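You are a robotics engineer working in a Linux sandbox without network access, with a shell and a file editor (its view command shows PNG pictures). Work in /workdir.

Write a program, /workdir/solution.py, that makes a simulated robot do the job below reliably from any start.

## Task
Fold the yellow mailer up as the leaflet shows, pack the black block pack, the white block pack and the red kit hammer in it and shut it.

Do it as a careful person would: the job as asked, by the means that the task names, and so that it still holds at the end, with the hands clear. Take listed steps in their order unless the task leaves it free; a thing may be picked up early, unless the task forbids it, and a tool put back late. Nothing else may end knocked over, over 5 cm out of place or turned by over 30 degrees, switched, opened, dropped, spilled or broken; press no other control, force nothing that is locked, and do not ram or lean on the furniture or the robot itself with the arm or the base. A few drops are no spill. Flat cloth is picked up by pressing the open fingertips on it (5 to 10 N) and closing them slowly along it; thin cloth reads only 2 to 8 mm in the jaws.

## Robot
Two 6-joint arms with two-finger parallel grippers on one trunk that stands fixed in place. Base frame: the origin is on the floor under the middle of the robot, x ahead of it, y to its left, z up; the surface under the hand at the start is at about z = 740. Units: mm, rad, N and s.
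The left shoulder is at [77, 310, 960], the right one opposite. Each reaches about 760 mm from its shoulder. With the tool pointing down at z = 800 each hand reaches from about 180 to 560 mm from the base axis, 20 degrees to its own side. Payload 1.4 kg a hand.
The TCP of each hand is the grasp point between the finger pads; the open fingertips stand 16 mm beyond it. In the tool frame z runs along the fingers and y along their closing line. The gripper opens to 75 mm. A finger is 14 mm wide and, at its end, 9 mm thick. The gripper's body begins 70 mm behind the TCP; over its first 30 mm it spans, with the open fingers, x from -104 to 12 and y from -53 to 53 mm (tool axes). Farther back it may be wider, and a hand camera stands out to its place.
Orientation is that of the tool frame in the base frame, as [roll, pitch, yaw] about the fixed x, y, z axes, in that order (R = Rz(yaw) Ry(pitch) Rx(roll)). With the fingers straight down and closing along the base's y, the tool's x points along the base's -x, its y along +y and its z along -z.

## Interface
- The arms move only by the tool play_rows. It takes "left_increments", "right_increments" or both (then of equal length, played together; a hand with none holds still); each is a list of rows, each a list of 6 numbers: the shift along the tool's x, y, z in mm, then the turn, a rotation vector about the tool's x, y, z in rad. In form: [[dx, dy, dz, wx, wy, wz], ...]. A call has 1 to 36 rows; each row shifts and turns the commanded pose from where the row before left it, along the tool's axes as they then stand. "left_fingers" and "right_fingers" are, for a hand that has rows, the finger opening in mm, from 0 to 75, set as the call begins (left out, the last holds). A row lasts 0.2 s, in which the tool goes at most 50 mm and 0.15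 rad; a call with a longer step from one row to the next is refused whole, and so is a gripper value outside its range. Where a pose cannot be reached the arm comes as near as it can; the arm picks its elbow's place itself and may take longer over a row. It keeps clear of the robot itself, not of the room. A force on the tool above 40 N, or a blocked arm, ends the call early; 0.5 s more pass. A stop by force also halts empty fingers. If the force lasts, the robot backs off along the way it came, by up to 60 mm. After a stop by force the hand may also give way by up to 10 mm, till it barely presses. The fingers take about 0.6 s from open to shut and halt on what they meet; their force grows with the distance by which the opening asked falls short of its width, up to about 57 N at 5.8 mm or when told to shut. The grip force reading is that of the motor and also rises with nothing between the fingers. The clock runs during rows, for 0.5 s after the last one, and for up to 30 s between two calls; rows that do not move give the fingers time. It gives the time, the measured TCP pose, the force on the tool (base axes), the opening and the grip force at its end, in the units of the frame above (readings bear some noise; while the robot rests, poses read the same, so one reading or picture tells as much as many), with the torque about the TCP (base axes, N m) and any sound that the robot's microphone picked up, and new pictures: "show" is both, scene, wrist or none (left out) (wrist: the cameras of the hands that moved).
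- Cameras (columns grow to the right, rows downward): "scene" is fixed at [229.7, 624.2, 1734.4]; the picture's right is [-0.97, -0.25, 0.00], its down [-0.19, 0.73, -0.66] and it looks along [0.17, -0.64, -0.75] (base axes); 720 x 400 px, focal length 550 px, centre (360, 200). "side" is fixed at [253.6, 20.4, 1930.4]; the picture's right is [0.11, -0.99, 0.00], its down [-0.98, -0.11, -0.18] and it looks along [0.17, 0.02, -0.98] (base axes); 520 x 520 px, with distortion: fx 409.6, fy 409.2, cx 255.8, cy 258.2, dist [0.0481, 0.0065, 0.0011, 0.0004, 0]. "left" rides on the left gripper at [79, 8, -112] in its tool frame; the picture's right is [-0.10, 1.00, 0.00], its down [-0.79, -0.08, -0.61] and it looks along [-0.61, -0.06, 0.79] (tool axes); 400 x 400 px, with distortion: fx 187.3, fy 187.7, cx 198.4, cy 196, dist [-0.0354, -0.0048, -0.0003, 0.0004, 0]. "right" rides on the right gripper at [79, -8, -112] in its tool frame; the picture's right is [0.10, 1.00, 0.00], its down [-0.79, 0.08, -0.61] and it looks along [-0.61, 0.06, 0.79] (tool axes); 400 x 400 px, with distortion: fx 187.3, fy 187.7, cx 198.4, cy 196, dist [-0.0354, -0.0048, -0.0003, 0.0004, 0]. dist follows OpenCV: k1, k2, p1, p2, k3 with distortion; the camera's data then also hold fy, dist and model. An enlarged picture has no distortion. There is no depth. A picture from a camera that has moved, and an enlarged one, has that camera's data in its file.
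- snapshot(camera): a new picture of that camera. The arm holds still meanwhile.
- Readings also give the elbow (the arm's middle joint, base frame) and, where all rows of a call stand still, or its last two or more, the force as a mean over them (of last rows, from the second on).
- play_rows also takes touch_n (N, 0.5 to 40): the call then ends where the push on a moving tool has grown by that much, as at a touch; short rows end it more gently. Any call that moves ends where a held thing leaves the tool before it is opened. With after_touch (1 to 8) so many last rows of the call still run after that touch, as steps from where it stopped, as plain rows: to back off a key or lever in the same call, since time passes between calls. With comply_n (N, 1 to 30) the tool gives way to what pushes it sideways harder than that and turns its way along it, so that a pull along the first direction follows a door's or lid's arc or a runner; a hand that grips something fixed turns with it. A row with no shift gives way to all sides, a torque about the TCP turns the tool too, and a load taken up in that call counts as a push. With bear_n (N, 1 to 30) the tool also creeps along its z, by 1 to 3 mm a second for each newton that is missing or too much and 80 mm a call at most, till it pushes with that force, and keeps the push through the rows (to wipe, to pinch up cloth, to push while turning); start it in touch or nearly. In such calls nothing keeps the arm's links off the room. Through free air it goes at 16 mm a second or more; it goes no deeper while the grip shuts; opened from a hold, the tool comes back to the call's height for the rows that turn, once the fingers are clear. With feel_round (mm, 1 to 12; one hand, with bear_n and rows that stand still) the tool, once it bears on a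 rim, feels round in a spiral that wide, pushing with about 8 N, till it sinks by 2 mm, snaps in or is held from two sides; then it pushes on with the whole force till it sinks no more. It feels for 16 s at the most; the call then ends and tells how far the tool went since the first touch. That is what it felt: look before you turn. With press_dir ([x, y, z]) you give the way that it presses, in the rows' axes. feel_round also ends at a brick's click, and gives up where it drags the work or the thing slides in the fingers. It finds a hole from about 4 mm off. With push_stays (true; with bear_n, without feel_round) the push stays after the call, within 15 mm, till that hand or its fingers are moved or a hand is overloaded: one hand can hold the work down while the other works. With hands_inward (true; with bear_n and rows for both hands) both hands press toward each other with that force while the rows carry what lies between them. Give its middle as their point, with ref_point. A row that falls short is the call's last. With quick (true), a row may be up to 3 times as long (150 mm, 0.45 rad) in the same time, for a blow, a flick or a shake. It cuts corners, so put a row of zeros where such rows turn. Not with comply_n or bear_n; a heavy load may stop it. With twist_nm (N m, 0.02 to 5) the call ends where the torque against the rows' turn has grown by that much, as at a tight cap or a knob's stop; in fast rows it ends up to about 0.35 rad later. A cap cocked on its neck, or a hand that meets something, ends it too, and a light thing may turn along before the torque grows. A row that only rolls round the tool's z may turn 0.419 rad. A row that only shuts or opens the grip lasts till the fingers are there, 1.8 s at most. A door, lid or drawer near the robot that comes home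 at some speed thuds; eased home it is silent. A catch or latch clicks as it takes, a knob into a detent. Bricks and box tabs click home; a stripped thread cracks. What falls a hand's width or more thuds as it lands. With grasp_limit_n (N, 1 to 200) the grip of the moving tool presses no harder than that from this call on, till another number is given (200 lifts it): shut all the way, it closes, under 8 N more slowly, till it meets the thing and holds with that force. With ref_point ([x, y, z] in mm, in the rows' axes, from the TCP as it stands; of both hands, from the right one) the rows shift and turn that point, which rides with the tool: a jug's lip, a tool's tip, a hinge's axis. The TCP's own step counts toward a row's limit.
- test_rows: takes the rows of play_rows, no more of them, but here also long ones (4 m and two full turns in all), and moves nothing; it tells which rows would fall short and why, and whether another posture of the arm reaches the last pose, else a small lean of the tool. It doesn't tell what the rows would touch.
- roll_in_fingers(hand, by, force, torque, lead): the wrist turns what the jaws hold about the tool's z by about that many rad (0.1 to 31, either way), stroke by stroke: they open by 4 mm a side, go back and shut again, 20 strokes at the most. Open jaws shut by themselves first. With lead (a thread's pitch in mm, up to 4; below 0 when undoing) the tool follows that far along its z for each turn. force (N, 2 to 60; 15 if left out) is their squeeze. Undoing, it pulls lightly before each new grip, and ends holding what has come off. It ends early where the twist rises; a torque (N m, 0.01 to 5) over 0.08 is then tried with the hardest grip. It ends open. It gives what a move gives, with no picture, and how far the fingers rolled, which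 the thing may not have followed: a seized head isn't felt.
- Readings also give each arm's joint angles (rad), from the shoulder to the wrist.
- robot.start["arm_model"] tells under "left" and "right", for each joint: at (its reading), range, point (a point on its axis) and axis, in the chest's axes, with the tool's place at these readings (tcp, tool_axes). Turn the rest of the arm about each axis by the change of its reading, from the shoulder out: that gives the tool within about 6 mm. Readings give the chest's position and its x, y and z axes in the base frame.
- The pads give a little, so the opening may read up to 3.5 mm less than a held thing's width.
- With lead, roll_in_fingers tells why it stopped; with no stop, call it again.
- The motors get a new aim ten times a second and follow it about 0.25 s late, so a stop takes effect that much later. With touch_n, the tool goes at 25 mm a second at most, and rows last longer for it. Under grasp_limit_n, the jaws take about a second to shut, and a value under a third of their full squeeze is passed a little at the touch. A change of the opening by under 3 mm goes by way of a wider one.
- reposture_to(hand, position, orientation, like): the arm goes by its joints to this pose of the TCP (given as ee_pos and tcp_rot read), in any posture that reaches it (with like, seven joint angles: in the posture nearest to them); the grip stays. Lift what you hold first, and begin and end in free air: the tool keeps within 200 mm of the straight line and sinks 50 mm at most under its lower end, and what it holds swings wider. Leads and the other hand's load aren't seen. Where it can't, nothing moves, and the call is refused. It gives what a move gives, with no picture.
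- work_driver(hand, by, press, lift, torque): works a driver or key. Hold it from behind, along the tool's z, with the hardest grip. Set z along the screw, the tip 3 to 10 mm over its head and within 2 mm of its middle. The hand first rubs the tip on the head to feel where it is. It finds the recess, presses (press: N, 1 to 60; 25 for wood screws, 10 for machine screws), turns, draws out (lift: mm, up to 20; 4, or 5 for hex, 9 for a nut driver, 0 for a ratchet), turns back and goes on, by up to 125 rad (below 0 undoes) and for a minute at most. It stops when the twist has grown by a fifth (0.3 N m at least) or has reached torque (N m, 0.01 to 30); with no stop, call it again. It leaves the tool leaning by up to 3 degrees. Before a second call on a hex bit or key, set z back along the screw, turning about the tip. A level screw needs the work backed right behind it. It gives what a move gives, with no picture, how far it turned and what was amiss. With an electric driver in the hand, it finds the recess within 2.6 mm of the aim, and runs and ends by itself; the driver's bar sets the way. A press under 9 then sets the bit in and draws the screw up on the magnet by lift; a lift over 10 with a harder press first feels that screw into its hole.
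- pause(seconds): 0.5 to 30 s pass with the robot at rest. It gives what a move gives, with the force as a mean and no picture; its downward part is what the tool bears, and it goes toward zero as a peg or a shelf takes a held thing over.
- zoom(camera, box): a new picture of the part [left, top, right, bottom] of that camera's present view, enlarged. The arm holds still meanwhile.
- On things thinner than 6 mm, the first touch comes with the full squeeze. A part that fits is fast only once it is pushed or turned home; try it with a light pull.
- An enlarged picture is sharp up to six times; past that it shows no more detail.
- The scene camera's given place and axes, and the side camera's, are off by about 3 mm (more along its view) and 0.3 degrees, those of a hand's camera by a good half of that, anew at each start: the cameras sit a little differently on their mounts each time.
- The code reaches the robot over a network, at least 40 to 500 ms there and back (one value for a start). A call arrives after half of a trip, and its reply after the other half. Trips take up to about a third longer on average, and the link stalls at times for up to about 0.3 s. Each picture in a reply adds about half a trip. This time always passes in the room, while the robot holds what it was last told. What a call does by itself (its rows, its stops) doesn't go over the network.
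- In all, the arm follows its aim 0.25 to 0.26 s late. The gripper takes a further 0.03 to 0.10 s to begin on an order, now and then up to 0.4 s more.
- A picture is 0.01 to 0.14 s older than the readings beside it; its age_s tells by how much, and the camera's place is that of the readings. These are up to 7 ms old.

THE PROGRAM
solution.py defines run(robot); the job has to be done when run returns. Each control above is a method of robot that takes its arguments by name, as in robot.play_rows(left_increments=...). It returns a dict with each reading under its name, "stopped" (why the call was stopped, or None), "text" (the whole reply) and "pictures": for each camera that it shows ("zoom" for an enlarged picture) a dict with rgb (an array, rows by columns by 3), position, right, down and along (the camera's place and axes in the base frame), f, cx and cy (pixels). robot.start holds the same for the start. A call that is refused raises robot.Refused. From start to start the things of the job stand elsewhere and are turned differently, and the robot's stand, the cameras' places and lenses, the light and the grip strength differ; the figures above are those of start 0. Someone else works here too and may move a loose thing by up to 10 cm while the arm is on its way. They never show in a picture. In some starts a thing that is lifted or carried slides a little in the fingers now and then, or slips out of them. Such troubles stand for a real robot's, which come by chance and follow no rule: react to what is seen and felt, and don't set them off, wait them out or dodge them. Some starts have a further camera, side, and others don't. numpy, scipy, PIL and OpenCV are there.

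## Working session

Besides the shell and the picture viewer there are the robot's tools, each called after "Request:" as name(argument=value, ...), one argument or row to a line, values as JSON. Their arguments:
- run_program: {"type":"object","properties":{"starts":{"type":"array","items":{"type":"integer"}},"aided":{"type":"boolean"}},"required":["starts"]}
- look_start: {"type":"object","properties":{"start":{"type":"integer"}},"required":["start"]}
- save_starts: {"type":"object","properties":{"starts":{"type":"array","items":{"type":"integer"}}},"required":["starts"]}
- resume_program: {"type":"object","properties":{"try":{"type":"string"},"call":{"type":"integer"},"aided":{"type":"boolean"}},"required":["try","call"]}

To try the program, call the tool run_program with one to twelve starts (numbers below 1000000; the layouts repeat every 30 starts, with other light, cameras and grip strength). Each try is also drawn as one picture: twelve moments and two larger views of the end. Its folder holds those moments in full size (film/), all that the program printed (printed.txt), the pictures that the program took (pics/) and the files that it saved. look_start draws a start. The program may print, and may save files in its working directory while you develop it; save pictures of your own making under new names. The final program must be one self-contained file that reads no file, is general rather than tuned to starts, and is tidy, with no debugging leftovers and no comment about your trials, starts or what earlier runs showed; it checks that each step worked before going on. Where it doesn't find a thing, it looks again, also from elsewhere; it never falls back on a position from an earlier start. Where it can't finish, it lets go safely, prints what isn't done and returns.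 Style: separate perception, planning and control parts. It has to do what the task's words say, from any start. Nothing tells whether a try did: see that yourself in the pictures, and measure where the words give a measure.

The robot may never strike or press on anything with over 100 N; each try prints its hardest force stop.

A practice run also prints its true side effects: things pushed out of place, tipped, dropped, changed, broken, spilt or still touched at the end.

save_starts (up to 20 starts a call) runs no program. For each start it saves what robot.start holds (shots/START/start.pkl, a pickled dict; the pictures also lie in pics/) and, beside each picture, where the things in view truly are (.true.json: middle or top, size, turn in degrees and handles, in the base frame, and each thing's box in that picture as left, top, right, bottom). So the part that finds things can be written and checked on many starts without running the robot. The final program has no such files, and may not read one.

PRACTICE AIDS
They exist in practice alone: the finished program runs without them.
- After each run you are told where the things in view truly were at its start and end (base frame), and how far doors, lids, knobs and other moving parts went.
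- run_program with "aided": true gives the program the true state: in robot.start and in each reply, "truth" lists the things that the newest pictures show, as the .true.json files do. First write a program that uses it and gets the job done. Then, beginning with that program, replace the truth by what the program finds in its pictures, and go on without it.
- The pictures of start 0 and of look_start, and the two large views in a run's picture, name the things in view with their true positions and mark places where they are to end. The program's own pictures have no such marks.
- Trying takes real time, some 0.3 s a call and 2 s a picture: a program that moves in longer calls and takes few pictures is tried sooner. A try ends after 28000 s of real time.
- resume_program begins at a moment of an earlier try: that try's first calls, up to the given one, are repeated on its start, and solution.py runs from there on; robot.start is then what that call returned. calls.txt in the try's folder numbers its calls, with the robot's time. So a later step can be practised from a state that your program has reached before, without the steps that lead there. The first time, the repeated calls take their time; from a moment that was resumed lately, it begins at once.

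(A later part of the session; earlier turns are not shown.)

Request:
run_program(
  starts=[120,122,125,128,129,130,132,133,134,135,136,138],
  aided=true,
)

```text
start 120: the program ran to its end; ended at 1475 s after 509 calls; force stops 0; side effects: none; picture: runs/100_start120/film.png
truly, at the start (base frame, mm): yellow mailer middle [383.0, -214.0, 741.0], turned -98.0 degrees; black block pack middle [414.0, 159.0, 756.0], turned -121.0 degrees; yellow mailer inside top [386.0, -214.0, 743.0], turned -98.0 degrees; white block pack middle [490.0, 122.0, 756.0], turned -118.0 degrees; red kit hammer middle [605.0, 66.0, 756.0], turned -26.0 degrees; yellow mailer left inner wall middle [414.0, 5.0, 741.0], turned to 0.0 degrees (shut 90.0, open 0.0); yellow mailer front wall middle [282.0, -199.0, 741.0], turned to 0.0 degrees (shut 90.0, open 0.0); yellow mailer left wall top middle [408.0, -33.0, 741.0], turned to 0.0 degrees (shut 90.0, open 0.0); yellow mailer left front ear middle [302.0, -66.0, 741.0], turned to -0.0 degrees (shut 90.0, open 0.0); yellow mailer left outer wall middle [403.0, -71.0, 741.0], turned to 0.0 degrees (shut 90.0, open 0.0); order board middle [526.0, 104.0, 744.0], turned -116.0 degrees; black two-by-four brick middle [420.0, 329.0, 746.0], turned -88.0 degrees; black two-by-four brick middle [323.0, 362.0, 746.0], turned -90.0 degrees; black two-by-four brick middle [374.0, 364.0, 746.0], turned 88.0 degrees; yellow mailer right front ear middle [264.0, -333.0, 741.0], turned to -0.0 degrees (shut 90.0, open 0.0); yellow mailer back wall middle [484.0, -228.0, 741.0], turned to -0.0 degrees (shut 90.0, open 0.0)
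truly, at the end (base frame, mm): yellow mailer middle [398.0, -92.0, 741.0], turned -90.0 degrees; black block pack middle [404.0, -129.0, 751.0], turned 180.0 degrees; yellow mailer inside top [402.0, -92.0, 743.0], turned -90.0 degrees; white block pack middle [402.0, -53.0, 751.0], turned -180.0 degrees; red kit hammer middle [405.0, -90.0, 768.0], turned -90.0 degrees; black two-by-four brick middle [323.0, 362.0, 746.0], turned -90.0 degrees; black two-by-four brick middle [374.0, 364.0, 746.0], turned 88.0 degrees; black two-by-six brick middle [324.0, 438.0, 746.0], turned 92.0 degrees; black two-by-six brick middle [374.0, 441.0, 746.0], turned -91.0 degrees; black two-by-four brick middle [420.0, 329.0, 746.0], turned -88.0 degrees; black two-by-four brick middle [425.0, 395.0, 746.0], turned 86.0 degrees; yellow two-by-two brick middle [423.0, 453.0, 746.0], turned 95.0 degrees; white base plate middle [379.0, 580.0, 742.0], turned -88.0 degrees; yellow mailer right wall top middle [398.0, -197.0, 813.0], turned to 81.5 degrees (shut 90.0, open 0.0); folded yellow t-shirt middle [420.0, -755.0, 771.0], turned -89.0 degrees; folded yellow t-shirt middle [430.0, -750.0, 750.0], turned -91.0 degrees
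truly, parts that move: yellow mailer left inner wall turns from 90 (shut) to 0 (open) degrees: 0 at the start, 0 to 110.4 on the way, 94.7 at the end; yellow mailer front wall turns from 90 (shut) to 0 (open) degrees: 0 at the start, 0 to 148.4 on the way, 89.2 at the end; yellow mailer left wall top turns from 90 (shut) to 0 (open) degrees: 0 at the start, 0 to 99.4 on the way, 84.7 at the end; yellow mailer left front ear turns from 90 (shut) to 0 (open) degrees: -0 at the start, -28.2 to 155 on the way, 89.6 at the end; yellow mailer left outer wall turns from 90 (shut) to 0 (open) degrees: 0 at the start, 0 to 90.4 on the way, 89.6 at the end; yellow mailer right front ear turns from 90 (shut) to 0 (open) degrees: -0 at the start, -28.2 to 138.8 on the way, 89.6 at the end; yellow mailer back wall turns from 90 (shut) to 0 (open) degrees: -0 at the start, -0.3 to 151.5 on the way, 91.1 at the end; yellow mailer right outer wall turns from 90 (shut) to 0 (open) degrees: 0 at the start, -1.7 to 90.3 on the way, 89.7 at the end

start 122: the program ran to its end; ended at 1199 s after 484 calls; force stops 0; side effects: none; picture: runs/100_start122/film.png
truly, at the start (base frame, mm): yellow mailer middle [423.0, -228.0, 741.0], turned -72.0 degrees; black block pack middle [368.0, 215.0, 756.0], turned -108.0 degrees; yellow mailer inside top [427.0, -227.0, 743.0], turned -72.0 degrees; white block pack middle [450.0, 196.0, 756.0], turned -105.0 degrees; red kit hammer middle [575.0, 166.0, 756.0], turned -13.0 degrees; yellow mailer left front ear middle [286.0, -130.0, 741.0], turned to -0.0 degrees (shut 90.0, open 0.0); yellow mailer left outer wall middle [380.0, -91.0, 741.0], turned to 0.0 degrees (shut 90.0, open 0.0); yellow mailer left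 wall top middle [368.0, -54.0, 741.0], turned to 0.0 degrees (shut 90.0, open 0.0); yellow mailer left inner wall middle [356.0, -18.0, 741.0], turned to 0.0 degrees (shut 90.0, open 0.0); yellow mailer front wall middle [326.0, -259.0, 741.0], turned to 0.0 degrees (shut 90.0, open 0.0); yellow mailer left back ear middle [478.0, -69.0, 741.0], turned to 0.0 degrees (shut 90.0, open 0.0); yellow mailer back wall middle [521.0, -197.0, 741.0], turned to -0.0 degrees (shut 90.0, open 0.0); order board middle [489.0, 186.0, 744.0], turned -103.0 degrees; yellow mailer right front ear middle [369.0, -387.0, 741.0], turned to -0.0 degrees (shut 90.0, open 0.0); yellow mailer left lid wing middle [579.0, -48.0, 741.0], turned to 0.0 degrees (shut 90.0, open 0.0); yellow mailer right outer wall middle [467.0, -365.0, 741.0], turned to 0.0 degrees (shut 90.0, open 0.0)
truly, at the end (base frame, mm): yellow mailer middle [388.0, -95.0, 741.0], turned -91.0 degrees; black block pack middle [387.0, -130.0, 751.0], turned 179.0 degrees; yellow mailer inside top [392.0, -96.0, 743.0], turned -91.0 degrees; white block pack middle [393.0, -54.0, 751.0], turned 1.0 degrees; red kit hammer middle [391.0, -91.0, 768.0], turned -89.0 degrees; black two-by-four brick middle [323.0, 462.0, 746.0], turned -90.0 degrees; black two-by-four brick middle [374.0, 464.0, 746.0], turned 88.0 degrees; black two-by-four brick middle [420.0, 429.0, 746.0], turned -88.0 degrees; folded yellow t-shirt middle [420.0, -655.0, 771.0], turned -89.0 degrees; black two-by-four brick middle [425.0, 495.0, 746.0], turned 86.0 degrees; folded yellow t-shirt middle [430.0, -650.0, 750.0], turned -91.0 degrees; black two-by-six brick middle [324.0, 538.0, 746.0], turned 92.0 degrees; black two-by-six brick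 middle [374.0, 541.0, 746.0], turned -91.0 degrees; yellow two-by-two brick middle [423.0, 553.0, 746.0], turned 95.0 degrees; order board middle [489.0, 186.0, 744.0], turned -103.0 degrees; yellow mailer right wall top middle [387.0, -201.0, 813.0], turned to 83.9 degrees (shut 90.0, open 0.0)
truly, parts that move: yellow mailer left front ear turns from 90 (shut) to 0 (open) degrees: -0 at the start, -27.8 to 154 on the way, 89.6 at the end; yellow mailer left outer wall turns from 90 (shut) to 0 (open) degrees: 0 at the start, 0 to 90.4 on the way, 89.7 at the end; yellow mailer left wall top turns from 90 (shut) to 0 (open) degrees: 0 at the start, 0 to 99.5 on the way, 80.4 at the end; yellow mailer left inner wall turns from 90 (shut) to 0 (open) degrees: 0 at the start, -0.1 to 111.3 on the way, 98.9 at the end; yellow mailer front wall turns from 90 (shut) to 0 (open) degrees: 0 at the start, 0 to 148.3 on the way, 89.2 at the end; yellow mailer left back ear turns from 90 (shut) to 0 (open) degrees: 0 at the start, -44.3 to 145.2 on the way, 89.6 at the end; yellow mailer back wall turns from 90 (shut) to 0 (open) degrees: -0 at the start, -0.5 to 151.5 on the way, 91.1 at the end; yellow mailer right front ear turns from 90 (shut) to 0 (open) degrees: -0 at the start, -27.8 to 134.2 on the way, 89.6 at the end

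start 125: the program ran to its end; ended at 838 s after 317 calls; force stops 2, the hardest at 46 N; side effects: none; picture: runs/100_start125/film.png
truly, at the start (base frame, mm): yellow mailer middle [451.0, -257.0, 741.0], turned -115.0 degrees; black block pack middle [628.0, 91.0, 756.0], turned 88.0 degrees; yellow mailer inside top [455.0, -258.0, 743.0], turned -115.0 degrees; white block pack middle [543.0, 87.0, 756.0], turned 91.0 degrees; red kit hammer middle [415.0, 81.0, 756.0], turned -177.0 degrees; yellow mailer front wall middle [359.0, -214.0, 741.0], turned to 0.0 degrees (shut 90.0, open 0.0); black two-by-six brick middle [374.0, 391.0, 746.0], turned -91.0 degrees; white base plate middle [380.0, 529.0, 742.0], turned -88.0 degrees; black two-by-six brick middle [324.0, 388.0, 746.0], turned 92.0 degrees; yellow two-by-two brick middle [423.0, 403.0, 746.0], turned 95.0 degrees; yellow mailer left front ear middle [416.0, -92.0, 741.0], turned to -0.0 degrees (shut 90.0, open 0.0); black two-by-four brick middle [426.0, 345.0, 746.0], turned 86.0 degrees; black two-by-four brick middle [374.0, 314.0, 746.0], turned 88.0 degrees; yellow mailer left outer wall middle [511.0, -126.0, 741.0], turned to 0.0 degrees (shut 90.0, open 0.0); black two-by-four brick middle [324.0, 312.0, 746.0], turned -90.0 degrees; yellow mailer right front ear middle [303.0, -337.0, 741.0], turned to -0.0 degrees (shut 90.0, open 0.0)
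truly, at the end (base frame, mm): yellow mailer middle [440.0, -195.0, 742.0], turned -49.0 degrees; black block pack middle [629.0, 92.0, 756.0], turned 87.0 degrees; yellow mailer inside top [443.0, -193.0, 743.0], turned -49.0 degrees; white block pack middle [544.0, 89.0, 756.0], turned 91.0 degrees; red kit hammer middle [416.0, 84.0, 756.0], turned -178.0 degrees; black two-by-six brick middle [324.0, 388.0, 746.0], turned 92.0 degrees; black two-by-four brick middle [324.0, 312.0, 746.0], turned -90.0 degrees; black two-by-six brick middle [374.0, 391.0, 746.0], turned -91.0 degrees; black two-by-four brick middle [374.0, 314.0, 746.0], turned 88.0 degrees; black two-by-four brick middle [426.0, 345.0, 746.0], turned 86.0 degrees; yellow two-by-two brick middle [423.0, 403.0, 746.0], turned 95.0 degrees; black two-by-four brick middle [420.0, 279.0, 746.0], turned -88.0 degrees; yellow mailer right front ear middle [457.0, -359.0, 760.0], turned to 0.1 degrees (shut 90.0, open 0.0); white base plate middle [380.0, 529.0, 742.0], turned -88.0 degrees; yellow mailer front wall middle [367.0, -258.0, 761.0], turned to 33.4 degrees (shut 90.0, open 0.0); yellow mailer right outer wall middle [534.0, -303.0, 742.0], turned to 0.0 degrees (shut 90.0, open 0.0)
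truly, parts that move: yellow mailer front wall turns from 90 (shut) to 0 (open) degrees: 0 at the start, 0 to 46.9 on the way, 33.4 at the end; yellow mailer left front ear turns from 90 (shut) to 0 (open) degrees: -0 at the start, -0 to -0 on the way, 0 at the end; yellow mailer left outer wall turns from 90 (shut) to 0 (open) degrees: 0 at the start, 0 to 0.7 on the way, 0 at the end; yellow mailer right front ear turns from 90 (shut) to 0 (open) degrees: -0 at the start, -0 to 0.2 on the way, 0.1 at the end; yellow mailer right inner wall turns from 90 (shut) to 0 (open) degrees: 0 at the start, 0 to 0 on the way, -0 at the end; yellow mailer right wall top turns from 90 (shut) to 0 (open) degrees: 0 at the start, 0 to 0 on the way, -0 at the end; yellow mailer right outer wall turns from 90 (shut) to 0 (open) degrees: 0 at the start, 0 to 0.4 on the way, 0 at the end; yellow mailer right back ear turns from 90 (shut) to 0 (open) degrees: 0 at the start, 0 to 0.1 on the way, 0 at the end
Trouble: the right fingers do not hold what they should
Trouble: the right fingers do not hold what they should
Trouble: the right fingers do not hold what they should
Trouble: stopped in row 5 (right hand): the force on the tool passed its limit at 46 N (the readings are from after the stop); the commanded pose is now the measured one
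Trouble: the right fingers do not hold what they should
Trouble: stopped in row 5 (right hand): the force on the tool passed its limit at 46 N (the readings are from after the stop); the commanded pose is now the measured one
Trouble: the right fingers do not hold what they should

start 128: the program ran to its end; ended at 1781 s after 660 calls; force stops 0; side effects: none; picture: runs/100_start128/film.png
truly, at the start (base frame, mm): yellow mailer middle [317.0, -217.0, 741.0], turned -80.0 degrees; black block pack middle [452.0, 41.0, 756.0], turned -14.0 degrees; yellow mailer inside top [321.0, -216.0, 743.0], turned -80.0 degrees; white block pack middle [465.0, 124.0, 756.0], turned -11.0 degrees; red kit hammer middle [485.0, 251.0, 756.0], turned 81.0 degrees; yellow mailer left outer wall middle [292.0, -75.0, 741.0], turned to 0.0 degrees (shut 90.0, open 0.0); yellow mailer left wall top middle [285.0, -37.0, 741.0], turned to 0.0 degrees (shut 90.0, open 0.0); yellow mailer left back ear middle [393.0, -66.0, 741.0], turned to 0.0 degrees (shut 90.0, open 0.0); yellow mailer left front ear middle [195.0, -101.0, 741.0], turned to -0.0 degrees (shut 90.0, open 0.0); yellow mailer back wall middle [418.0, -199.0, 741.0], turned to -0.0 degrees (shut 90.0, open 0.0); yellow mailer front wall middle [217.0, -234.0, 741.0], turned to 0.0 degrees (shut 90.0, open 0.0); yellow mailer left inner wall middle [279.0, 1.0, 741.0], turned to 0.0 degrees (shut 90.0, open 0.0); black two-by-six brick middle [274.0, 441.0, 746.0], turned -91.0 degrees; black two-by-six brick middle [224.0, 438.0, 746.0], turned 92.0 degrees; yellow two-by-two brick middle [323.0, 453.0, 746.0], turned 95.0 degrees; black two-by-four brick middle [326.0, 395.0, 746.0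], turned 86.0 degrees
truly, at the end (base frame, mm): yellow mailer middle [392.0, -100.0, 741.0], turned -91.0 degrees; black block pack middle [397.0, -137.0, 751.0], turned -4.0 degrees; yellow mailer inside top [396.0, -100.0, 743.0], turned -91.0 degrees; white block pack middle [399.0, -60.0, 751.0], turned -1.0 degrees; red kit hammer middle [393.0, -98.0, 768.0], turned 89.0 degrees; black two-by-four brick middle [320.0, 329.0, 746.0], turned -88.0 degrees; black two-by-four brick middle [274.0, 364.0, 746.0], turned 88.0 degrees; black two-by-four brick middle [326.0, 395.0, 746.0], turned 86.0 degrees; black two-by-four brick middle [224.0, 362.0, 746.0], turned -90.0 degrees; black two-by-six brick middle [274.0, 441.0, 746.0], turned -91.0 degrees; yellow two-by-two brick middle [323.0, 453.0, 746.0], turned 95.0 degrees; black two-by-six brick middle [224.0, 438.0, 746.0], turned 92.0 degrees; folded yellow t-shirt middle [320.0, -755.0, 771.0], turned -89.0 degrees; order board middle [473.0, 176.0, 744.0], turned -9.0 degrees; yellow mailer right wall top middle [391.0, -205.0, 813.0], turned to 87.1 degrees (shut 90.0, open 0.0); folded yellow t-shirt middle [330.0, -751.0, 750.0], turned -91.0 degrees
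truly, parts that move: yellow mailer left outer wall turns from 90 (shut) to 0 (open) degrees: 0 at the start, 0 to 90.3 on the way, 89.7 at the end; yellow mailer left wall top turns from 90 (shut) to 0 (open) degrees: 0 at the start, 0 to 99.7 on the way, 80.1 at the end; yellow mailer left back ear turns from 90 (shut) to 0 (open) degrees: 0 at the start, -42.4 to 143.8 on the way, 89.6 at the end; yellow mailer left front ear turns from 90 (shut) to 0 (open) degrees: -0 at the start, -27.8 to 151.2 on the way, 89.6 at the end; yellow mailer back wall turns from 90 (shut) to 0 (open) degrees: -0 at the start, -0.3 to 152 on the way, 91.1 at the end; yellow mailer front wall turns from 90 (shut) to 0 (open) degrees: 0 at the start, 0 to 147.9 on the way, 89.2 at the end; yellow mailer left inner wall turns from 90 (shut) to 0 (open) degrees: 0 at the start, -0.1 to 111.3 on the way, 99.2 at the end; yellow mailer right back ear turns from 90 (shut) to 0 (open) degrees: 0 at the start, -44.7 to 140.1 on the way, 89.6 at the end
Trouble: the left hand has no room for 'back' because of left inner
Trouble: the left hand has no room for 'away' because of left inner
Trouble: the left hand has no room for 'back' because of left inner
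Trouble: the left hand is held back

start 129: the program ran to its end; ended at 1401 s after 567 calls; force stops 0; side effects: none; picture: runs/100_start129/film.png
truly, at the start (base frame, mm): yellow mailer middle [363.0, -97.0, 741.0], turned -62.0 degrees; black block pack middle [292.0, 278.0, 756.0], turned -103.0 degrees; yellow mailer inside top [366.0, -95.0, 743.0], turned -62.0 degrees; white block pack middle [376.0, 266.0, 756.0], turned -100.0 degrees; red kit hammer middle [502.0, 247.0, 756.0], turned -8.0 degrees; yellow mailer left front ear middle [210.0, -25.0, 741.0], turned to -0.0 degrees (shut 90.0, open 0.0); yellow mailer left outer wall middle [295.0, 31.0, 741.0], turned to 0.0 degrees (shut 90.0, open 0.0); yellow mailer front wall middle [273.0, -144.0, 741.0], turned to 0.0 degrees (shut 90.0, open 0.0); yellow mailer left wall top middle [277.0, 65.0, 741.0], turned to 0.0 degrees (shut 90.0, open 0.0); yellow mailer left inner wall middle [259.0, 99.0, 741.0], turned to 0.0 degrees (shut 90.0, open 0.0); yellow mailer left back ear middle [388.0, 70.0, 741.0], turned to 0.0 degrees (shut 90.0, open 0.0); yellow mailer back wall middle [453.0, -49.0, 741.0], turned to -0.0 degrees (shut 90.0, open 0.0); order board middle [415.0, 260.0, 744.0], turned -98.0 degrees; yellow mailer right front ear middle [337.0, -263.0, 741.0], turned to -0.0 degrees (shut 90.0, open 0.0); yellow mailer left lid wing middle [484.0, 108.0, 741.0], turned to 0.0 degrees (shut 90.0, open 0.0); yellow mailer right outer wall middle [430.0, -224.0, 741.0], turned to 0.0 degrees (shut 90.0, open 0.0)
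truly, at the end (base frame, mm): yellow mailer middle [389.0, -92.0, 741.0], turned -90.0 degrees; black block pack middle [395.0, -131.0, 751.0], turned -180.0 degrees; yellow mailer inside top [393.0, -91.0, 743.0], turned -90.0 degrees; white block pack middle [394.0, -55.0, 751.0], turned 180.0 degrees; red kit hammer middle [396.0, -87.0, 768.0], turned -90.0 degrees; black two-by-four brick middle [370.0, 429.0, 746.0], turned -88.0 degrees; black two-by-four brick middle [324.0, 464.0, 746.0], turned 88.0 degrees; black two-by-four brick middle [273.0, 462.0, 746.0], turned -90.0 degrees; folded yellow t-shirt middle [370.0, -655.0, 771.0], turned -89.0 degrees; order board middle [415.0, 260.0, 744.0], turned -98.0 degrees; black two-by-four brick middle [375.0, 495.0, 746.0], turned 86.0 degrees; folded yellow t-shirt middle [380.0, -650.0, 750.0], turned -91.0 degrees; black two-by-six brick middle [324.0, 541.0, 746.0], turned -91.0 degrees; black two-by-six brick middle [274.0, 538.0, 746.0], turned 92.0 degrees; yellow two-by-two brick middle [373.0, 553.0, 746.0], turned 95.0 degrees; yellow mailer right wall top middle [389.0, -197.0, 813.0], turned to 81.4 degrees (shut 90.0, open 0.0)
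truly, parts that move: yellow mailer left front ear turns from 90 (shut) to 0 (open) degrees: -0 at the start, -31 to 155.4 on the way, 89.6 at the end; yellow mailer left outer wall turns from 90 (shut) to 0 (open) degrees: 0 at the start, 0 to 90.4 on the way, 89.7 at the end; yellow mailer front wall turns from 90 (shut) to 0 (open) degrees: 0 at the start, 0 to 149 on the way, 89.2 at the end; yellow mailer left wall top turns from 90 (shut) to 0 (open) degrees: 0 at the start, 0 to 99.4 on the way, 81.1 at the end; yellow mailer left inner wall turns from 90 (shut) to 0 (open) degrees: 0 at the start, -0.1 to 110.6 on the way, 98.2 at the end; yellow mailer left back ear turns from 90 (shut) to 0 (open) degrees: 0 at the start, -44.1 to 145 on the way, 89.6 at the end; yellow mailer back wall turns from 90 (shut) to 0 (open) degrees: -0 at the start, -0.1 to 151.7 on the way, 91.1 at the end; yellow mailer right front ear turns from 90 (shut) to 0 (open) degrees: -0 at the start, -31 to 142.7 on the way, 89.6 at the end
Trouble: stopped in row 2 (left hand): the held thing left the tool; the commanded pose is now the measured one
Trouble: the black block pack is not to be found

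start 130: the program ran to its end; ended at 1834 s after 688 calls; force stops 0; side effects: none; picture: runs/100_start130/film.png
truly, at the start (base frame, mm): yellow mailer middle [441.0, -199.0, 741.0], turned -96.0 degrees; black block pack middle [379.0, 136.0, 756.0], turned -94.0 degrees; yellow mailer inside top [445.0, -199.0, 743.0], turned -96.0 degrees; white block pack middle [463.0, 138.0, 756.0], turned -90.0 degrees; red kit hammer middle [591.0, 141.0, 756.0], turned 1.0 degrees; yellow mailer front wall middle [340.0, -189.0, 741.0], turned to 0.0 degrees (shut 90.0, open 0.0); yellow mailer right front ear middle [327.0, -323.0, 741.0], turned to -0.0 degrees (shut 90.0, open 0.0); yellow mailer left front ear middle [354.0, -55.0, 741.0], turned to -0.0 degrees (shut 90.0, open 0.0); black two-by-four brick middle [324.0, 412.0, 746.0], turned -90.0 degrees; black two-by-six brick middle [324.0, 488.0, 746.0], turned 92.0 degrees; yellow mailer right outer wall middle [427.0, -342.0, 741.0], turned to 0.0 degrees (shut 90.0, open 0.0); black two-by-four brick middle [374.0, 414.0, 746.0], turned 88.0 degrees; black two-by-six brick middle [374.0, 491.0, 746.0], turned -91.0 degrees; yellow mailer left outer wall middle [455.0, -56.0, 741.0], turned to 0.0 degrees (shut 90.0, open 0.0); yellow mailer back wall middle [542.0, -209.0, 741.0], turned to -0.0 degrees (shut 90.0, open 0.0); yellow mailer right wall top middle [423.0, -381.0, 741.0], turned to 0.0 degrees (shut 90.0, open 0.0)
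truly, at the end (base frame, mm): yellow mailer middle [410.0, -96.0, 741.0], turned -89.0 degrees; black block pack middle [413.0, -131.0, 751.0], turned 1.0 degrees; yellow mailer inside top [414.0, -96.0, 743.0], turned -89.0 degrees; white block pack middle [414.0, -54.0, 751.0], turned 1.0 degrees; red kit hammer middle [417.0, -93.0, 768.0], turned -89.0 degrees; black two-by-four brick middle [324.0, 412.0, 746.0], turned -90.0 degrees; black two-by-four brick middle [374.0, 414.0, 746.0], turned 88.0 degrees; black two-by-four brick middle [420.0, 379.0, 746.0], turned -88.0 degrees; black two-by-four brick middle [426.0, 445.0, 746.0], turned 86.0 degrees; black two-by-six brick middle [324.0, 488.0, 746.0], turned 92.0 degrees; black two-by-six brick middle [374.0, 491.0, 746.0], turned -91.0 degrees; folded yellow t-shirt middle [420.0, -705.0, 771.0], turned -89.0 degrees; folded yellow t-shirt middle [430.0, -701.0, 750.0], turned -91.0 degrees; yellow mailer right lid wing middle [439.0, -196.0, 873.0], turned to 81.6 degrees (shut 90.0, open 0.0); yellow mailer right wall top middle [412.0, -201.0, 813.0], turned to 83.9 degrees (shut 90.0, open 0.0); order board middle [504.0, 141.0, 744.0], turned -89.0 degrees
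truly, parts that move: yellow mailer front wall turns from 90 (shut) to 0 (open) degrees: 0 at the start, 0 to 148.4 on the way, 90.1 at the end; yellow mailer right front ear turns from 90 (shut) to 0 (open) degrees: -0 at the start, -28.2 to 137.5 on the way, 89.6 at the end; yellow mailer left front ear turns from 90 (shut) to 0 (open) degrees: -0 at the start, -28.2 to 154 on the way, 89.6 at the end; yellow mailer right outer wall turns from 90 (shut) to 0 (open) degrees: 0 at the start, -1.4 to 90.3 on the way, 89.7 at the end; yellow mailer left outer wall turns from 90 (shut) to 0 (open) degrees: 0 at the start, -0.4 to 90.4 on the way, 89.7 at the end; yellow mailer back wall turns from 90 (shut) to 0 (open) degrees: -0 at the start, -0.4 to 151 on the way, 91.1 at the end; yellow mailer right wall top turns from 90 (shut) to 0 (open) degrees: 0 at the start, 0 to 99.5 on the way, 83.9 at the end; yellow mailer right inner wall turns from 90 (shut) to 0 (open) degrees: 0 at the start, 0 to 109 on the way, 95.5 at the end
Trouble: the fingers have slid off the tuck
Trouble: the fingers have slid off the tuck
Trouble: the fingers have slid off the tuck
Trouble: the fingers have slid off the tuck
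Trouble: the fingers have slid off the tuck
Trouble: the fingers have slid off the tuck
Trouble: the fingers have slid off the tuck
Trouble: the fingers have slid off the tuck
Trouble: the fingers have slid off the tuck

start 132: the program ran to its end; ended at 1416 s after 514 calls; force stops 0; side effects: none; picture: runs/100_start132/film.png
truly, at the start (base frame, mm): yellow mailer middle [404.0, -239.0, 741.0], turned -128.0 degrees; black block pack middle [491.0, 373.0, 756.0], turned -167.0 degrees; yellow mailer inside top [407.0, -242.0, 743.0], turned -128.0 degrees; white block pack middle [518.0, 292.0, 756.0], turned -163.0 degrees; red kit hammer middle [558.0, 171.0, 756.0], turned -72.0 degrees; black two-by-four brick middle [273.0, 462.0, 746.0], turned -90.0 degrees; black two-by-six brick middle [274.0, 538.0, 746.0], turned 92.0 degrees; black two-by-four brick middle [324.0, 464.0, 746.0], turned 88.0 degrees; black two-by-six brick middle [324.0, 541.0, 746.0], turned -91.0 degrees; black two-by-four brick middle [375.0, 495.0, 746.0], turned 86.0 degrees; black two-by-four brick middle [370.0, 429.0, 746.0], turned -88.0 degrees; yellow mailer front wall middle [324.0, -176.0, 741.0], turned to 0.0 degrees (shut 90.0, open 0.0); yellow two-by-two brick middle [373.0, 553.0, 746.0], turned 95.0 degrees; yellow mailer left front ear middle [409.0, -71.0, 741.0], turned to -0.0 degrees (shut 90.0, open 0.0); yellow mailer right front ear middle [241.0, -283.0, 741.0], turned to -0.0 degrees (shut 90.0, open 0.0); white base plate middle [329.0, 680.0, 742.0], turned -88.0 degrees
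truly, at the end (base frame, mm): yellow mailer middle [389.0, -97.0, 741.0], turned -91.0 degrees; black block pack middle [398.0, -137.0, 751.0], turned 178.0 degrees; yellow mailer inside top [393.0, -98.0, 743.0], turned -91.0 degrees; white block pack middle [395.0, -59.0, 751.0], turned 179.0 degrees; red kit hammer middle [396.0, -92.0, 768.0], turned -91.0 degrees; black two-by-four brick middle [370.0, 429.0, 746.0], turned -88.0 degrees; black two-by-four brick middle [324.0, 464.0, 746.0], turned 88.0 degrees; folded yellow t-shirt middle [370.0, -655.0, 771.0], turned -89.0 degrees; black two-by-four brick middle [273.0, 462.0, 746.0], turned -90.0 degrees; black two-by-four brick middle [375.0, 495.0, 746.0], turned 86.0 degrees; folded yellow t-shirt middle [380.0, -650.0, 750.0], turned -91.0 degrees; black two-by-six brick middle [324.0, 541.0, 746.0], turned -91.0 degrees; black two-by-six brick middle [274.0, 538.0, 746.0], turned 92.0 degrees; yellow two-by-two brick middle [373.0, 553.0, 746.0], turned 95.0 degrees; order board middle [531.0, 254.0, 744.0], turned -162.0 degrees; yellow mailer right wall top middle [387.0, -203.0, 813.0], turned to 81.1 degrees (shut 90.0, open 0.0)
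truly, parts that move: yellow mailer front wall turns from 90 (shut) to 0 (open) degrees: 0 at the start, 0 to 148.4 on the way, 89.2 at the end; yellow mailer left front ear turns from 90 (shut) to 0 (open) degrees: -0 at the start, -28.1 to 152.9 on the way, 89.6 at the end; yellow mailer right front ear turns from 90 (shut) to 0 (open) degrees: -0 at the start, -28.1 to 137.6 on the way, 89.6 at the end; yellow mailer right outer wall turns from 90 (shut) to 0 (open) degrees: 0 at the start, -1.1 to 90.3 on the way, 89.7 at the end; yellow mailer back wall turns from 90 (shut) to 0 (open) degrees: -0 at the start, -0.6 to 152.1 on the way, 91.1 at the end; yellow mailer right inner wall turns from 90 (shut) to 0 (open) degrees: 0 at the start, 0 to 107.2 on the way, 98.2 at the end; yellow mailer right back ear turns from 90 (shut) to 0 (open) degrees: 0 at the start, -44.7 to 142.1 on the way, 89.6 at the end; yellow mailer right wall top turns from 90 (shut) to 0 (open) degrees: 0 at the start, 0 to 99.5 on the way, 81.1 at the end

start 133: the program crashed; ended at 1906 s after 657 calls; force stops 0; side effects: none; picture: runs/100_start133/film.png
truly, at the start (base frame, mm): yellow mailer middle [380.0, -107.0, 741.0], turned -60.0 degrees; black block pack middle [530.0, 251.0, 756.0], turned 84.0 degrees; yellow mailer inside top [384.0, -105.0, 743.0], turned -60.0 degrees; white block pack middle [445.0, 253.0, 756.0], turned 87.0 degrees; red kit hammer middle [317.0, 256.0, 756.0], turned 179.0 degrees; yellow mailer left front ear middle [226.0, -39.0, 741.0], turned to -0.0 degrees (shut 90.0, open 0.0); yellow mailer left outer wall middle [309.0, 18.0, 741.0], turned to 0.0 degrees (shut 90.0, open 0.0); yellow mailer left wall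 top middle [290.0, 52.0, 741.0], turned to 0.0 degrees (shut 90.0, open 0.0); yellow mailer front wall middle [292.0, -157.0, 741.0], turned to 0.0 degrees (shut 90.0, open 0.0); yellow mailer left inner wall middle [271.0, 85.0, 741.0], turned to 0.0 degrees (shut 90.0, open 0.0); order board middle [405.0, 254.0, 744.0], turned 89.0 degrees; yellow mailer left back ear middle [402.0, 60.0, 741.0], turned to 0.0 degrees (shut 90.0, open 0.0); yellow mailer back wall middle [469.0, -57.0, 741.0], turned to -0.0 degrees (shut 90.0, open 0.0); black two-by-four brick middle [370.0, 429.0, 746.0], turned -88.0 degrees; yellow mailer right front ear middle [359.0, -274.0, 741.0], turned to -0.0 degrees (shut 90.0, open 0.0); yellow mailer right outer wall middle [451.0, -232.0, 741.0], turned to 0.0 degrees (shut 90.0, open 0.0)
truly, at the end (base frame, mm): yellow mailer middle [394.0, -89.0, 741.0], turned -91.0 degrees; black block pack middle [390.0, -124.0, 751.0], turned 179.0 degrees; yellow mailer inside top [398.0, -89.0, 743.0], turned -91.0 degrees; white block pack middle [394.0, -51.0, 751.0], turned 179.0 degrees; red kit hammer middle [395.0, -95.0, 768.0], turned 89.0 degrees; black two-by-four brick middle [273.0, 462.0, 746.0], turned -90.0 degrees; black two-by-four brick middle [370.0, 429.0, 746.0], turned -88.0 degrees; black two-by-four brick middle [324.0, 464.0, 746.0], turned 88.0 degrees; folded yellow t-shirt middle [370.0, -655.0, 771.0], turned -89.0 degrees; folded yellow t-shirt middle [380.0, -650.0, 750.0], turned -91.0 degrees; order board middle [405.0, 254.0, 744.0], turned 89.0 degrees; black two-by-four brick middle [375.0, 495.0, 746.0], turned 86.0 degrees; black two-by-six brick middle [274.0, 538.0, 746.0], turned 92.0 degrees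; black two-by-six brick middle [324.0, 541.0, 746.0], turned -91.0 degrees; yellow two-by-two brick middle [373.0, 553.0, 746.0], turned 95.0 degrees; yellow mailer right lid wing middle [421.0, -185.0, 873.0], turned to 93.6 degrees (shut 90.0, open 0.0)
truly, parts that move: yellow mailer left front ear turns from 90 (shut) to 0 (open) degrees: -0 at the start, -28.8 to 158 on the way, 89.6 at the end; yellow mailer left outer wall turns from 90 (shut) to 0 (open) degrees: 0 at the start, 0 to 90.3 on the way, 89.6 at the end; yellow mailer left wall top turns from 90 (shut) to 0 (open) degrees: 0 at the start, -0.1 to 99.4 on the way, 86.4 at the end; yellow mailer front wall turns from 90 (shut) to 0 (open) degrees: 0 at the start, 0 to 148.6 on the way, 90.4 at the end; yellow mailer left inner wall turns from 90 (shut) to 0 (open) degrees: 0 at the start, 0 to 111.7 on the way, 93 at the end; yellow mailer left back ear turns from 90 (shut) to 0 (open) degrees: 0 at the start, -42.8 to 141 on the way, 89.6 at the end; yellow mailer back wall turns from 90 (shut) to 0 (open) degrees: -0 at the start, -0.3 to 151.6 on the way, 91.1 at the end; yellow mailer right front ear turns from 90 (shut) to 0 (open) degrees: -0 at the start, -28.8 to 139.4 on the way, 89.6 at the end
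Trouble: the left hand is held back
Trouble: the left hand is held back
Trouble: the left hand is held back
Trouble: the fingers have slid off the tuck
Traceback (most recent call last):
  File "solution.py", line 2677, in run
    d=Dev(robot); d.verbose=2; d.work(0,12); d.withdraw()
                                             ~~~~~~~~~~^^
  File "solution.py", line 2068, in withdraw
    self.go(hand, PARK[hand])
    ~~~~~~~^^^^^^^^^^^^^^^^^^
  File "solution.py", line 1966, in go
    self.arms.glide(hand, stations, opening)
    ~~~~~~~~~~~~~~~^^^^^^^^^^^^^^^^^^^^^^^^^
  File "solution.py", line 1921, in glide
    self.send({hand: poses}, **({} if opening is None else {hand + "_fingers": float(opening)}))
    ~~~~~~~~~^^^^^^^^^^^^^^^^^^^^^^^^^^^^^^^^^^^^^^^^^^^^^^^^^^^^^^^^^^^^^^^^^^^^^^^^^^^^^^^^^^^
  File "solution.py", line 1864, in send
    reply = self.call("play_rows", **increments, **options)
  File "solution.py", line 2581, in call
    if r.get('time',0)>LIMIT: 1/0
                              ~^~
ZeroDivisionError: division by zero

start 134: the program ran to its end; ended at 1452 s after 511 calls; force stops 0; side effects: none; picture: runs/100_start134/film.png
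truly, at the start (base frame, mm): yellow mailer middle [405.0, -179.0, 741.0], turned -104.0 degrees; black block pack middle [580.0, 197.0, 756.0], turned 95.0 degrees; yellow mailer inside top [409.0, -180.0, 743.0], turned -104.0 degrees; white block pack middle [496.0, 182.0, 756.0], turned 98.0 degrees; red kit hammer middle [370.0, 160.0, 756.0], turned -170.0 degrees; black two-by-six brick middle [324.0, 488.0, 746.0], turned 92.0 degrees; black two-by-six brick middle [374.0, 491.0, 746.0], turned -91.0 degrees; yellow mailer front wall middle [307.0, -154.0, 741.0], turned to 0.0 degrees (shut 90.0, open 0.0); yellow two-by-two brick middle [423.0, 503.0, 746.0], turned 95.0 degrees; black two-by-four brick middle [324.0, 412.0, 746.0], turned -90.0 degrees; black two-by-four brick middle [374.0, 414.0, 746.0], turned 88.0 degrees; black two-by-four brick middle [426.0, 445.0, 746.0], turned 86.0 degrees; white base plate middle [380.0, 629.0, 742.0], turned -88.0 degrees; yellow mailer left front ear middle [341.0, -24.0, 741.0], turned to -0.0 degrees (shut 90.0, open 0.0); yellow mailer left outer wall middle [441.0, -40.0, 741.0], turned to 0.0 degrees (shut 90.0, open 0.0); yellow mailer back wall middle [504.0, -205.0, 741.0], turned to -0.0 degrees (shut 90.0, open 0.0)
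truly, at the end (base frame, mm): yellow mailer middle [406.0, -87.0, 741.0], turned -91.0 degrees; black block pack middle [403.0, -128.0, 751.0], turned 178.0 degrees; yellow mailer inside top [410.0, -87.0, 743.0], turned -91.0 degrees; white block pack middle [406.0, -52.0, 751.0], turned 179.0 degrees; red kit hammer middle [408.0, -89.0, 768.0], turned 90.0 degrees; black two-by-four brick middle [324.0, 412.0, 746.0], turned -90.0 degrees; black two-by-four brick middle [374.0, 414.0, 746.0], turned 88.0 degrees; black two-by-four brick middle [420.0, 379.0, 746.0], turned -88.0 degrees; black two-by-four brick middle [426.0, 445.0, 746.0], turned 86.0 degrees; black two-by-six brick middle [324.0, 488.0, 746.0], turned 92.0 degrees; black two-by-six brick middle [374.0, 491.0, 746.0], turned -91.0 degrees; yellow two-by-two brick middle [423.0, 503.0, 746.0], turned 95.0 degrees; folded yellow t-shirt middle [420.0, -705.0, 771.0], turned -89.0 degrees; folded yellow t-shirt middle [430.0, -701.0, 750.0], turned -91.0 degrees; order board middle [457.0, 176.0, 744.0], turned 100.0 degrees; yellow mailer right wall top middle [405.0, -193.0, 813.0], turned to 82.3 degrees (shut 90.0, open 0.0)
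truly, parts that move: yellow mailer front wall turns from 90 (shut) to 0 (open) degrees: 0 at the start, 0 to 148.3 on the way, 89.2 at the end; yellow mailer left front ear turns from 90 (shut) to 0 (open) degrees: -0 at the start, -27.8 to 160.1 on the way, 89.6 at the end; yellow mailer left outer wall turns from 90 (shut) to 0 (open) degrees: 0 at the start, 0 to 90.4 on the way, 89.6 at the end; yellow mailer back wall turns from 90 (shut) to 0 (open) degrees: -0 at the start, -0.1 to 151.6 on the way, 91.1 at the end; yellow mailer right outer wall turns from 90 (shut) to 0 (open) degrees: 0 at the start, -1.2 to 90.3 on the way, 89.7 at the end; yellow mailer right front ear turns from 90 (shut) to 0 (open) degrees: -0 at the start, -27.8 to 140.1 on the way, 89.6 at the end; yellow mailer right inner wall turns from 90 (shut) to 0 (open) degrees: 0 at the start, 0 to 112.3 on the way, 97.1 at the end; yellow mailer right wall top turns from 90 (shut) to 0 (open) degrees: 0 at the start, 0 to 99.4 on the way, 82.3 at the end

start 135: the program ran to its end; ended at 1364 s after 516 calls; force stops 0; side effects: none; picture: runs/100_start135/film.png
truly, at the start (base frame, mm): yellow mailer middle [398.0, -217.0, 741.0], turned -125.0 degrees; black block pack middle [372.0, 189.0, 756.0], turned -102.0 degrees; yellow mailer inside top [402.0, -220.0, 743.0], turned -125.0 degrees; white block pack middle [456.0, 179.0, 756.0], turned -99.0 degrees; red kit hammer middle [583.0, 163.0, 756.0], turned -7.0 degrees; black two-by-six brick middle [324.0, 538.0, 746.0], turned 92.0 degrees; black two-by-six brick middle [374.0, 541.0, 746.0], turned -91.0 degrees; black two-by-four brick middle [324.0, 462.0, 746.0], turned -90.0 degrees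; black two-by-four brick middle [374.0, 464.0, 746.0], turned 88.0 degrees; black two-by-four brick middle [426.0, 495.0, 746.0], turned 86.0 degrees; yellow two-by-two brick middle [423.0, 553.0, 746.0], turned 95.0 degrees; black two-by-four brick middle [420.0, 429.0, 746.0], turned -88.0 degrees; yellow mailer front wall middle [315.0, -159.0, 741.0], turned to 0.0 degrees (shut 90.0, open 0.0); yellow mailer right front ear middle [238.0, -270.0, 741.0], turned to -0.0 degrees (shut 90.0, open 0.0); yellow mailer right outer wall middle [316.0, -335.0, 741.0], turned to 0.0 degrees (shut 90.0, open 0.0); white base plate middle [380.0, 679.0, 742.0], turned -88.0 degrees
truly, at the end (base frame, mm): yellow mailer middle [394.0, -88.0, 741.0], turned -89.0 degrees; black block pack middle [397.0, -124.0, 751.0], turned 1.0 degrees; yellow mailer inside top [398.0, -88.0, 743.0], turned -89.0 degrees; white block pack middle [401.0, -47.0, 751.0], turned 1.0 degrees; red kit hammer middle [399.0, -85.0, 768.0], turned -89.0 degrees; black two-by-four brick middle [324.0, 462.0, 746.0], turned -90.0 degrees; black two-by-four brick middle [374.0, 464.0, 746.0], turned 88.0 degrees; black two-by-four brick middle [420.0, 429.0, 746.0], turned -88.0 degrees; folded yellow t-shirt middle [420.0, -655.0, 771.0], turned -89.0 degrees; black two-by-four brick middle [426.0, 495.0, 746.0], turned 86.0 degrees; black two-by-six brick middle [324.0, 538.0, 746.0], turned 92.0 degrees; folded yellow t-shirt middle [430.0, -651.0, 750.0], turned -91.0 degrees; black two-by-six brick middle [374.0, 541.0, 746.0], turned -91.0 degrees; yellow two-by-two brick middle [423.0, 553.0, 746.0], turned 95.0 degrees; yellow mailer right wall top middle [396.0, -194.0, 813.0], turned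 to 81.1 degrees (shut 90.0, open 0.0); order board middle [496.0, 174.0, 744.0], turned -97.0 degrees
truly, parts that move: yellow mailer front wall turns from 90 (shut) to 0 (open) degrees: 0 at the start, 0 to 148.2 on the way, 89.2 at the end; yellow mailer right front ear turns from 90 (shut) to 0 (open) degrees: -0 at the start, -27.8 to 139.2 on the way, 89.6 at the end; yellow mailer right outer wall turns from 90 (shut) to 0 (open) degrees: 0 at the start, -2.1 to 90.3 on the way, 89.7 at the end; yellow mailer back wall turns from 90 (shut) to 0 (open) degrees: -0 at the start, -0.3 to 151.2 on the way, 91.1 at the end; yellow mailer right inner wall turns from 90 (shut) to 0 (open) degrees: 0 at the start, 0 to 111.7 on the way, 98.3 at the end; yellow mailer right wall top turns from 90 (shut) to 0 (open) degrees: 0 at the start, 0 to 99.2 on the way, 81.1 at the end; yellow mailer right back ear turns from 90 (shut) to 0 (open) degrees: 0 at the start, -41.4 to 143.8 on the way, 89.6 at the end; yellow mailer right lid wing turns from 90 (shut) to 0 (open) degrees: 0 at the start, 0 to 172 on the way, 93.8 at the end

start 136: the program ran to its end; ended at 1371 s after 523 calls; force stops 0; side effects: none; picture: runs/100_start136/film.png
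truly, at the start (base frame, mm): yellow mailer middle [385.0, -174.0, 741.0], turned -106.0 degrees; black block pack middle [544.0, 378.0, 756.0], turned 158.0 degrees; yellow mailer inside top [389.0, -175.0, 743.0], turned -106.0 degrees; white block pack middle [520.0, 296.0, 756.0], turned 162.0 degrees; red kit hammer middle [482.0, 174.0, 756.0], turned -107.0 degrees; black two-by-six brick middle [324.0, 541.0, 746.0], turned -91.0 degrees; black two-by-six brick middle [274.0, 538.0, 746.0], turned 92.0 degrees; yellow mailer front wall middle [288.0, -146.0, 741.0], turned to 0.0 degrees (shut 90.0, open 0.0); yellow two-by-two brick middle [373.0, 553.0, 746.0], turned 95.0 degrees; black two-by-four brick middle [324.0, 464.0, 746.0], turned 88.0 degrees; black two-by-four brick middle [273.0, 462.0, 746.0], turned -90.0 degrees; black two-by-four brick middle [375.0, 495.0, 746.0], turned 86.0 degrees; yellow mailer left front ear middle [326.0, -16.0, 741.0], turned to -0.0 degrees (shut 90.0, open 0.0); yellow mailer left outer wall middle [425.0, -35.0, 741.0], turned to 0.0 degrees (shut 90.0, open 0.0); white base plate middle [329.0, 680.0, 742.0], turned -88.0 degrees; black two-by-four brick middle [370.0, 429.0, 746.0], turned -88.0 degrees
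truly, at the end (base frame, mm): yellow mailer middle [399.0, -93.0, 741.0], turned -89.0 degrees; black block pack middle [402.0, -129.0, 751.0], turned -180.0 degrees; yellow mailer inside top [403.0, -93.0, 743.0], turned -89.0 degrees; white block pack middle [407.0, -58.0, 751.0], turned -179.0 degrees; red kit hammer middle [401.0, -91.0, 768.0], turned 91.0 degrees; black two-by-four brick middle [370.0, 429.0, 746.0], turned -88.0 degrees; black two-by-four brick middle [324.0, 464.0, 746.0], turned 88.0 degrees; black two-by-four brick middle [273.0, 462.0, 746.0], turned -90.0 degrees; folded yellow t-shirt middle [370.0, -655.0, 771.0], turned -89.0 degrees; black two-by-four brick middle [375.0, 495.0, 746.0], turned 86.0 degrees; folded yellow t-shirt middle [380.0, -650.0, 750.0], turned -91.0 degrees; black two-by-six brick middle [324.0, 541.0, 746.0], turned -91.0 degrees; black two-by-six brick middle [274.0, 538.0, 746.0], turned 92.0 degrees; yellow two-by-two brick middle [373.0, 553.0, 746.0], turned 95.0 degrees; order board middle [508.0, 258.0, 744.0], turned 163.0 degrees; yellow mailer right wall top middle [400.0, -199.0, 813.0], turned to 87.2 degrees (shut 90.0, open 0.0)
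truly, parts that move: yellow mailer front wall turns from 90 (shut) to 0 (open) degrees: 0 at the start, 0 to 148.8 on the way, 89.2 at the end; yellow mailer left front ear turns from 90 (shut) to 0 (open) degrees: -0 at the start, -29.7 to 155.5 on the way, 89.6 at the end; yellow mailer left outer wall turns from 90 (shut) to 0 (open) degrees: 0 at the start, 0 to 90.4 on the way, 89.7 at the end; yellow mailer right outer wall turns from 90 (shut) to 0 (open) degrees: 0 at the start, -1.1 to 90.3 on the way, 89.6 at the end; yellow mailer back wall turns from 90 (shut) to 0 (open) degrees: -0 at the start, -0.2 to 151.8 on the way, 91.1 at the end; yellow mailer right inner wall turns from 90 (shut) to 0 (open) degrees: 0 at the start, 0 to 110.5 on the way, 92.2 at the end; yellow mailer right wall top turns from 90 (shut) to 0 (open) degrees: 0 at the start, -0.1 to 99.7 on the way, 87.2 at the end; yellow mailer right back ear turns from 90 (shut) to 0 (open) degrees: 0 at the start, -43.7 to 141.6 on the way, 89.6 at the end

start 138: the program ran to its end; ended at 1329 s after 519 calls; force stops 0; side effects: none; picture: runs/100_start138/film.png
truly, at the start (base frame, mm): yellow mailer middle [353.0, -218.0, 741.0], turned -126.0 degrees; black block pack middle [300.0, 228.0, 756.0], turned -104.0 degrees; yellow mailer inside top [357.0, -221.0, 743.0], turned -126.0 degrees; white block pack middle [384.0, 215.0, 756.0], turned -101.0 degrees; red kit hammer middle [510.0, 194.0, 756.0], turned -9.0 degrees; yellow mailer front wall middle [271.0, -159.0, 741.0], turned to 0.0 degrees (shut 90.0, open 0.0); yellow mailer left front ear middle [351.0, -50.0, 741.0], turned to -0.0 degrees (shut 90.0, open 0.0); yellow mailer left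 outer wall middle [438.0, -101.0, 741.0], turned to 0.0 degrees (shut 90.0, open 0.0); yellow mailer right front ear middle [193.0, -269.0, 741.0], turned to -0.0 degrees (shut 90.0, open 0.0); order board middle [423.0, 208.0, 744.0], turned -99.0 degrees; yellow mailer left wall top middle [460.0, -70.0, 741.0], turned to 0.0 degrees (shut 90.0, open 0.0); yellow mailer back wall middle [436.0, -278.0, 741.0], turned to -0.0 degrees (shut 90.0, open 0.0); yellow mailer right outer wall middle [269.0, -335.0, 741.0], turned to 0.0 degrees (shut 90.0, open 0.0); yellow mailer left inner wall middle [483.0, -39.0, 741.0], turned to 0.0 degrees (shut 90.0, open 0.0); yellow mailer left back ear middle [514.0, -168.0, 741.0], turned to 0.0 degrees (shut 90.0, open 0.0); yellow mailer right wall top middle [246.0, -366.0, 741.0], turned to 0.0 degrees (shut 90.0, open 0.0)
truly, at the end (base frame, mm): yellow mailer middle [398.0, -96.0, 741.0], turned -93.0 degrees; black block pack middle [400.0, -132.0, 751.0], turned -3.0 degrees; white block pack middle [405.0, -59.0, 751.0], turned -2.0 degrees; red kit hammer middle [402.0, -97.0, 768.0], turned -93.0 degrees; folded yellow t-shirt middle [370.0, -655.0, 771.0], turned -89.0 degrees; black two-by-four brick middle [274.0, 462.0, 746.0], turned -90.0 degrees; folded yellow t-shirt middle [380.0, -651.0, 750.0], turned -91.0 degrees; order board middle [423.0, 208.0, 744.0], turned -99.0 degrees; black two-by-six brick middle [324.0, 541.0, 746.0], turned -91.0 degrees; black two-by-six brick middle [274.0, 538.0, 746.0], turned 92.0 degrees; yellow mailer right wall top middle [393.0, -201.0, 813.0], turned to 81.6 degrees (shut 90.0, open 0.0); yellow mailer right outer wall middle [392.0, -204.0, 777.0], turned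 to 89.7 degrees (shut 90.0, open 0.0); yellow mailer right front ear middle [356.0, -199.0, 776.0], turned to 89.6 degrees (shut 90.0, open 0.0); yellow mailer right inner wall middle [393.0, -197.0, 778.0], turned to 97.7 degrees (shut 90.0, open 0.0); yellow mailer right lid wing middle [392.0, -191.0, 786.0], turned to 93.1 degrees (shut 90.0, open 0.0); yellow mailer right back ear middle [428.0, -202.0, 775.0], turned to 89.6 degrees (shut 90.0, open 0.0)
truly, parts that move: yellow mailer front wall turns from 90 (shut) to 0 (open) degrees: 0 at the start, 0 to 148.7 on the way, 89.2 at the end; yellow mailer left front ear turns from 90 (shut) to 0 (open) degrees: -0 at the start, -29.4 to 153.7 on the way, 89.6 at the end; yellow mailer left outer wall turns from 90 (shut) to 0 (open) degrees: 0 at the start, 0 to 90.4 on the way, 89.6 at the end; yellow mailer right front ear turns from 90 (shut) to 0 (open) degrees: -0 at the start, -29.4 to 135.4 on the way, 89.6 at the end; yellow mailer left wall top turns from 90 (shut) to 0 (open) degrees: 0 at the start, 0 to 99.5 on the way, 84.1 at the end; yellow mailer back wall turns from 90 (shut) to 0 (open) degrees: -0 at the start, -0.6 to 151.7 on the way, 91.1 at the end; yellow mailer right outer wall turns from 90 (shut) to 0 (open) degrees: 0 at the start, -0.9 to 90.3 on the way, 89.7 at the end; yellow mailer left inner wall turns from 90 (shut) to 0 (open) degrees: 0 at the start, 0 to 110.1 on the way, 95.3 at the end
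```

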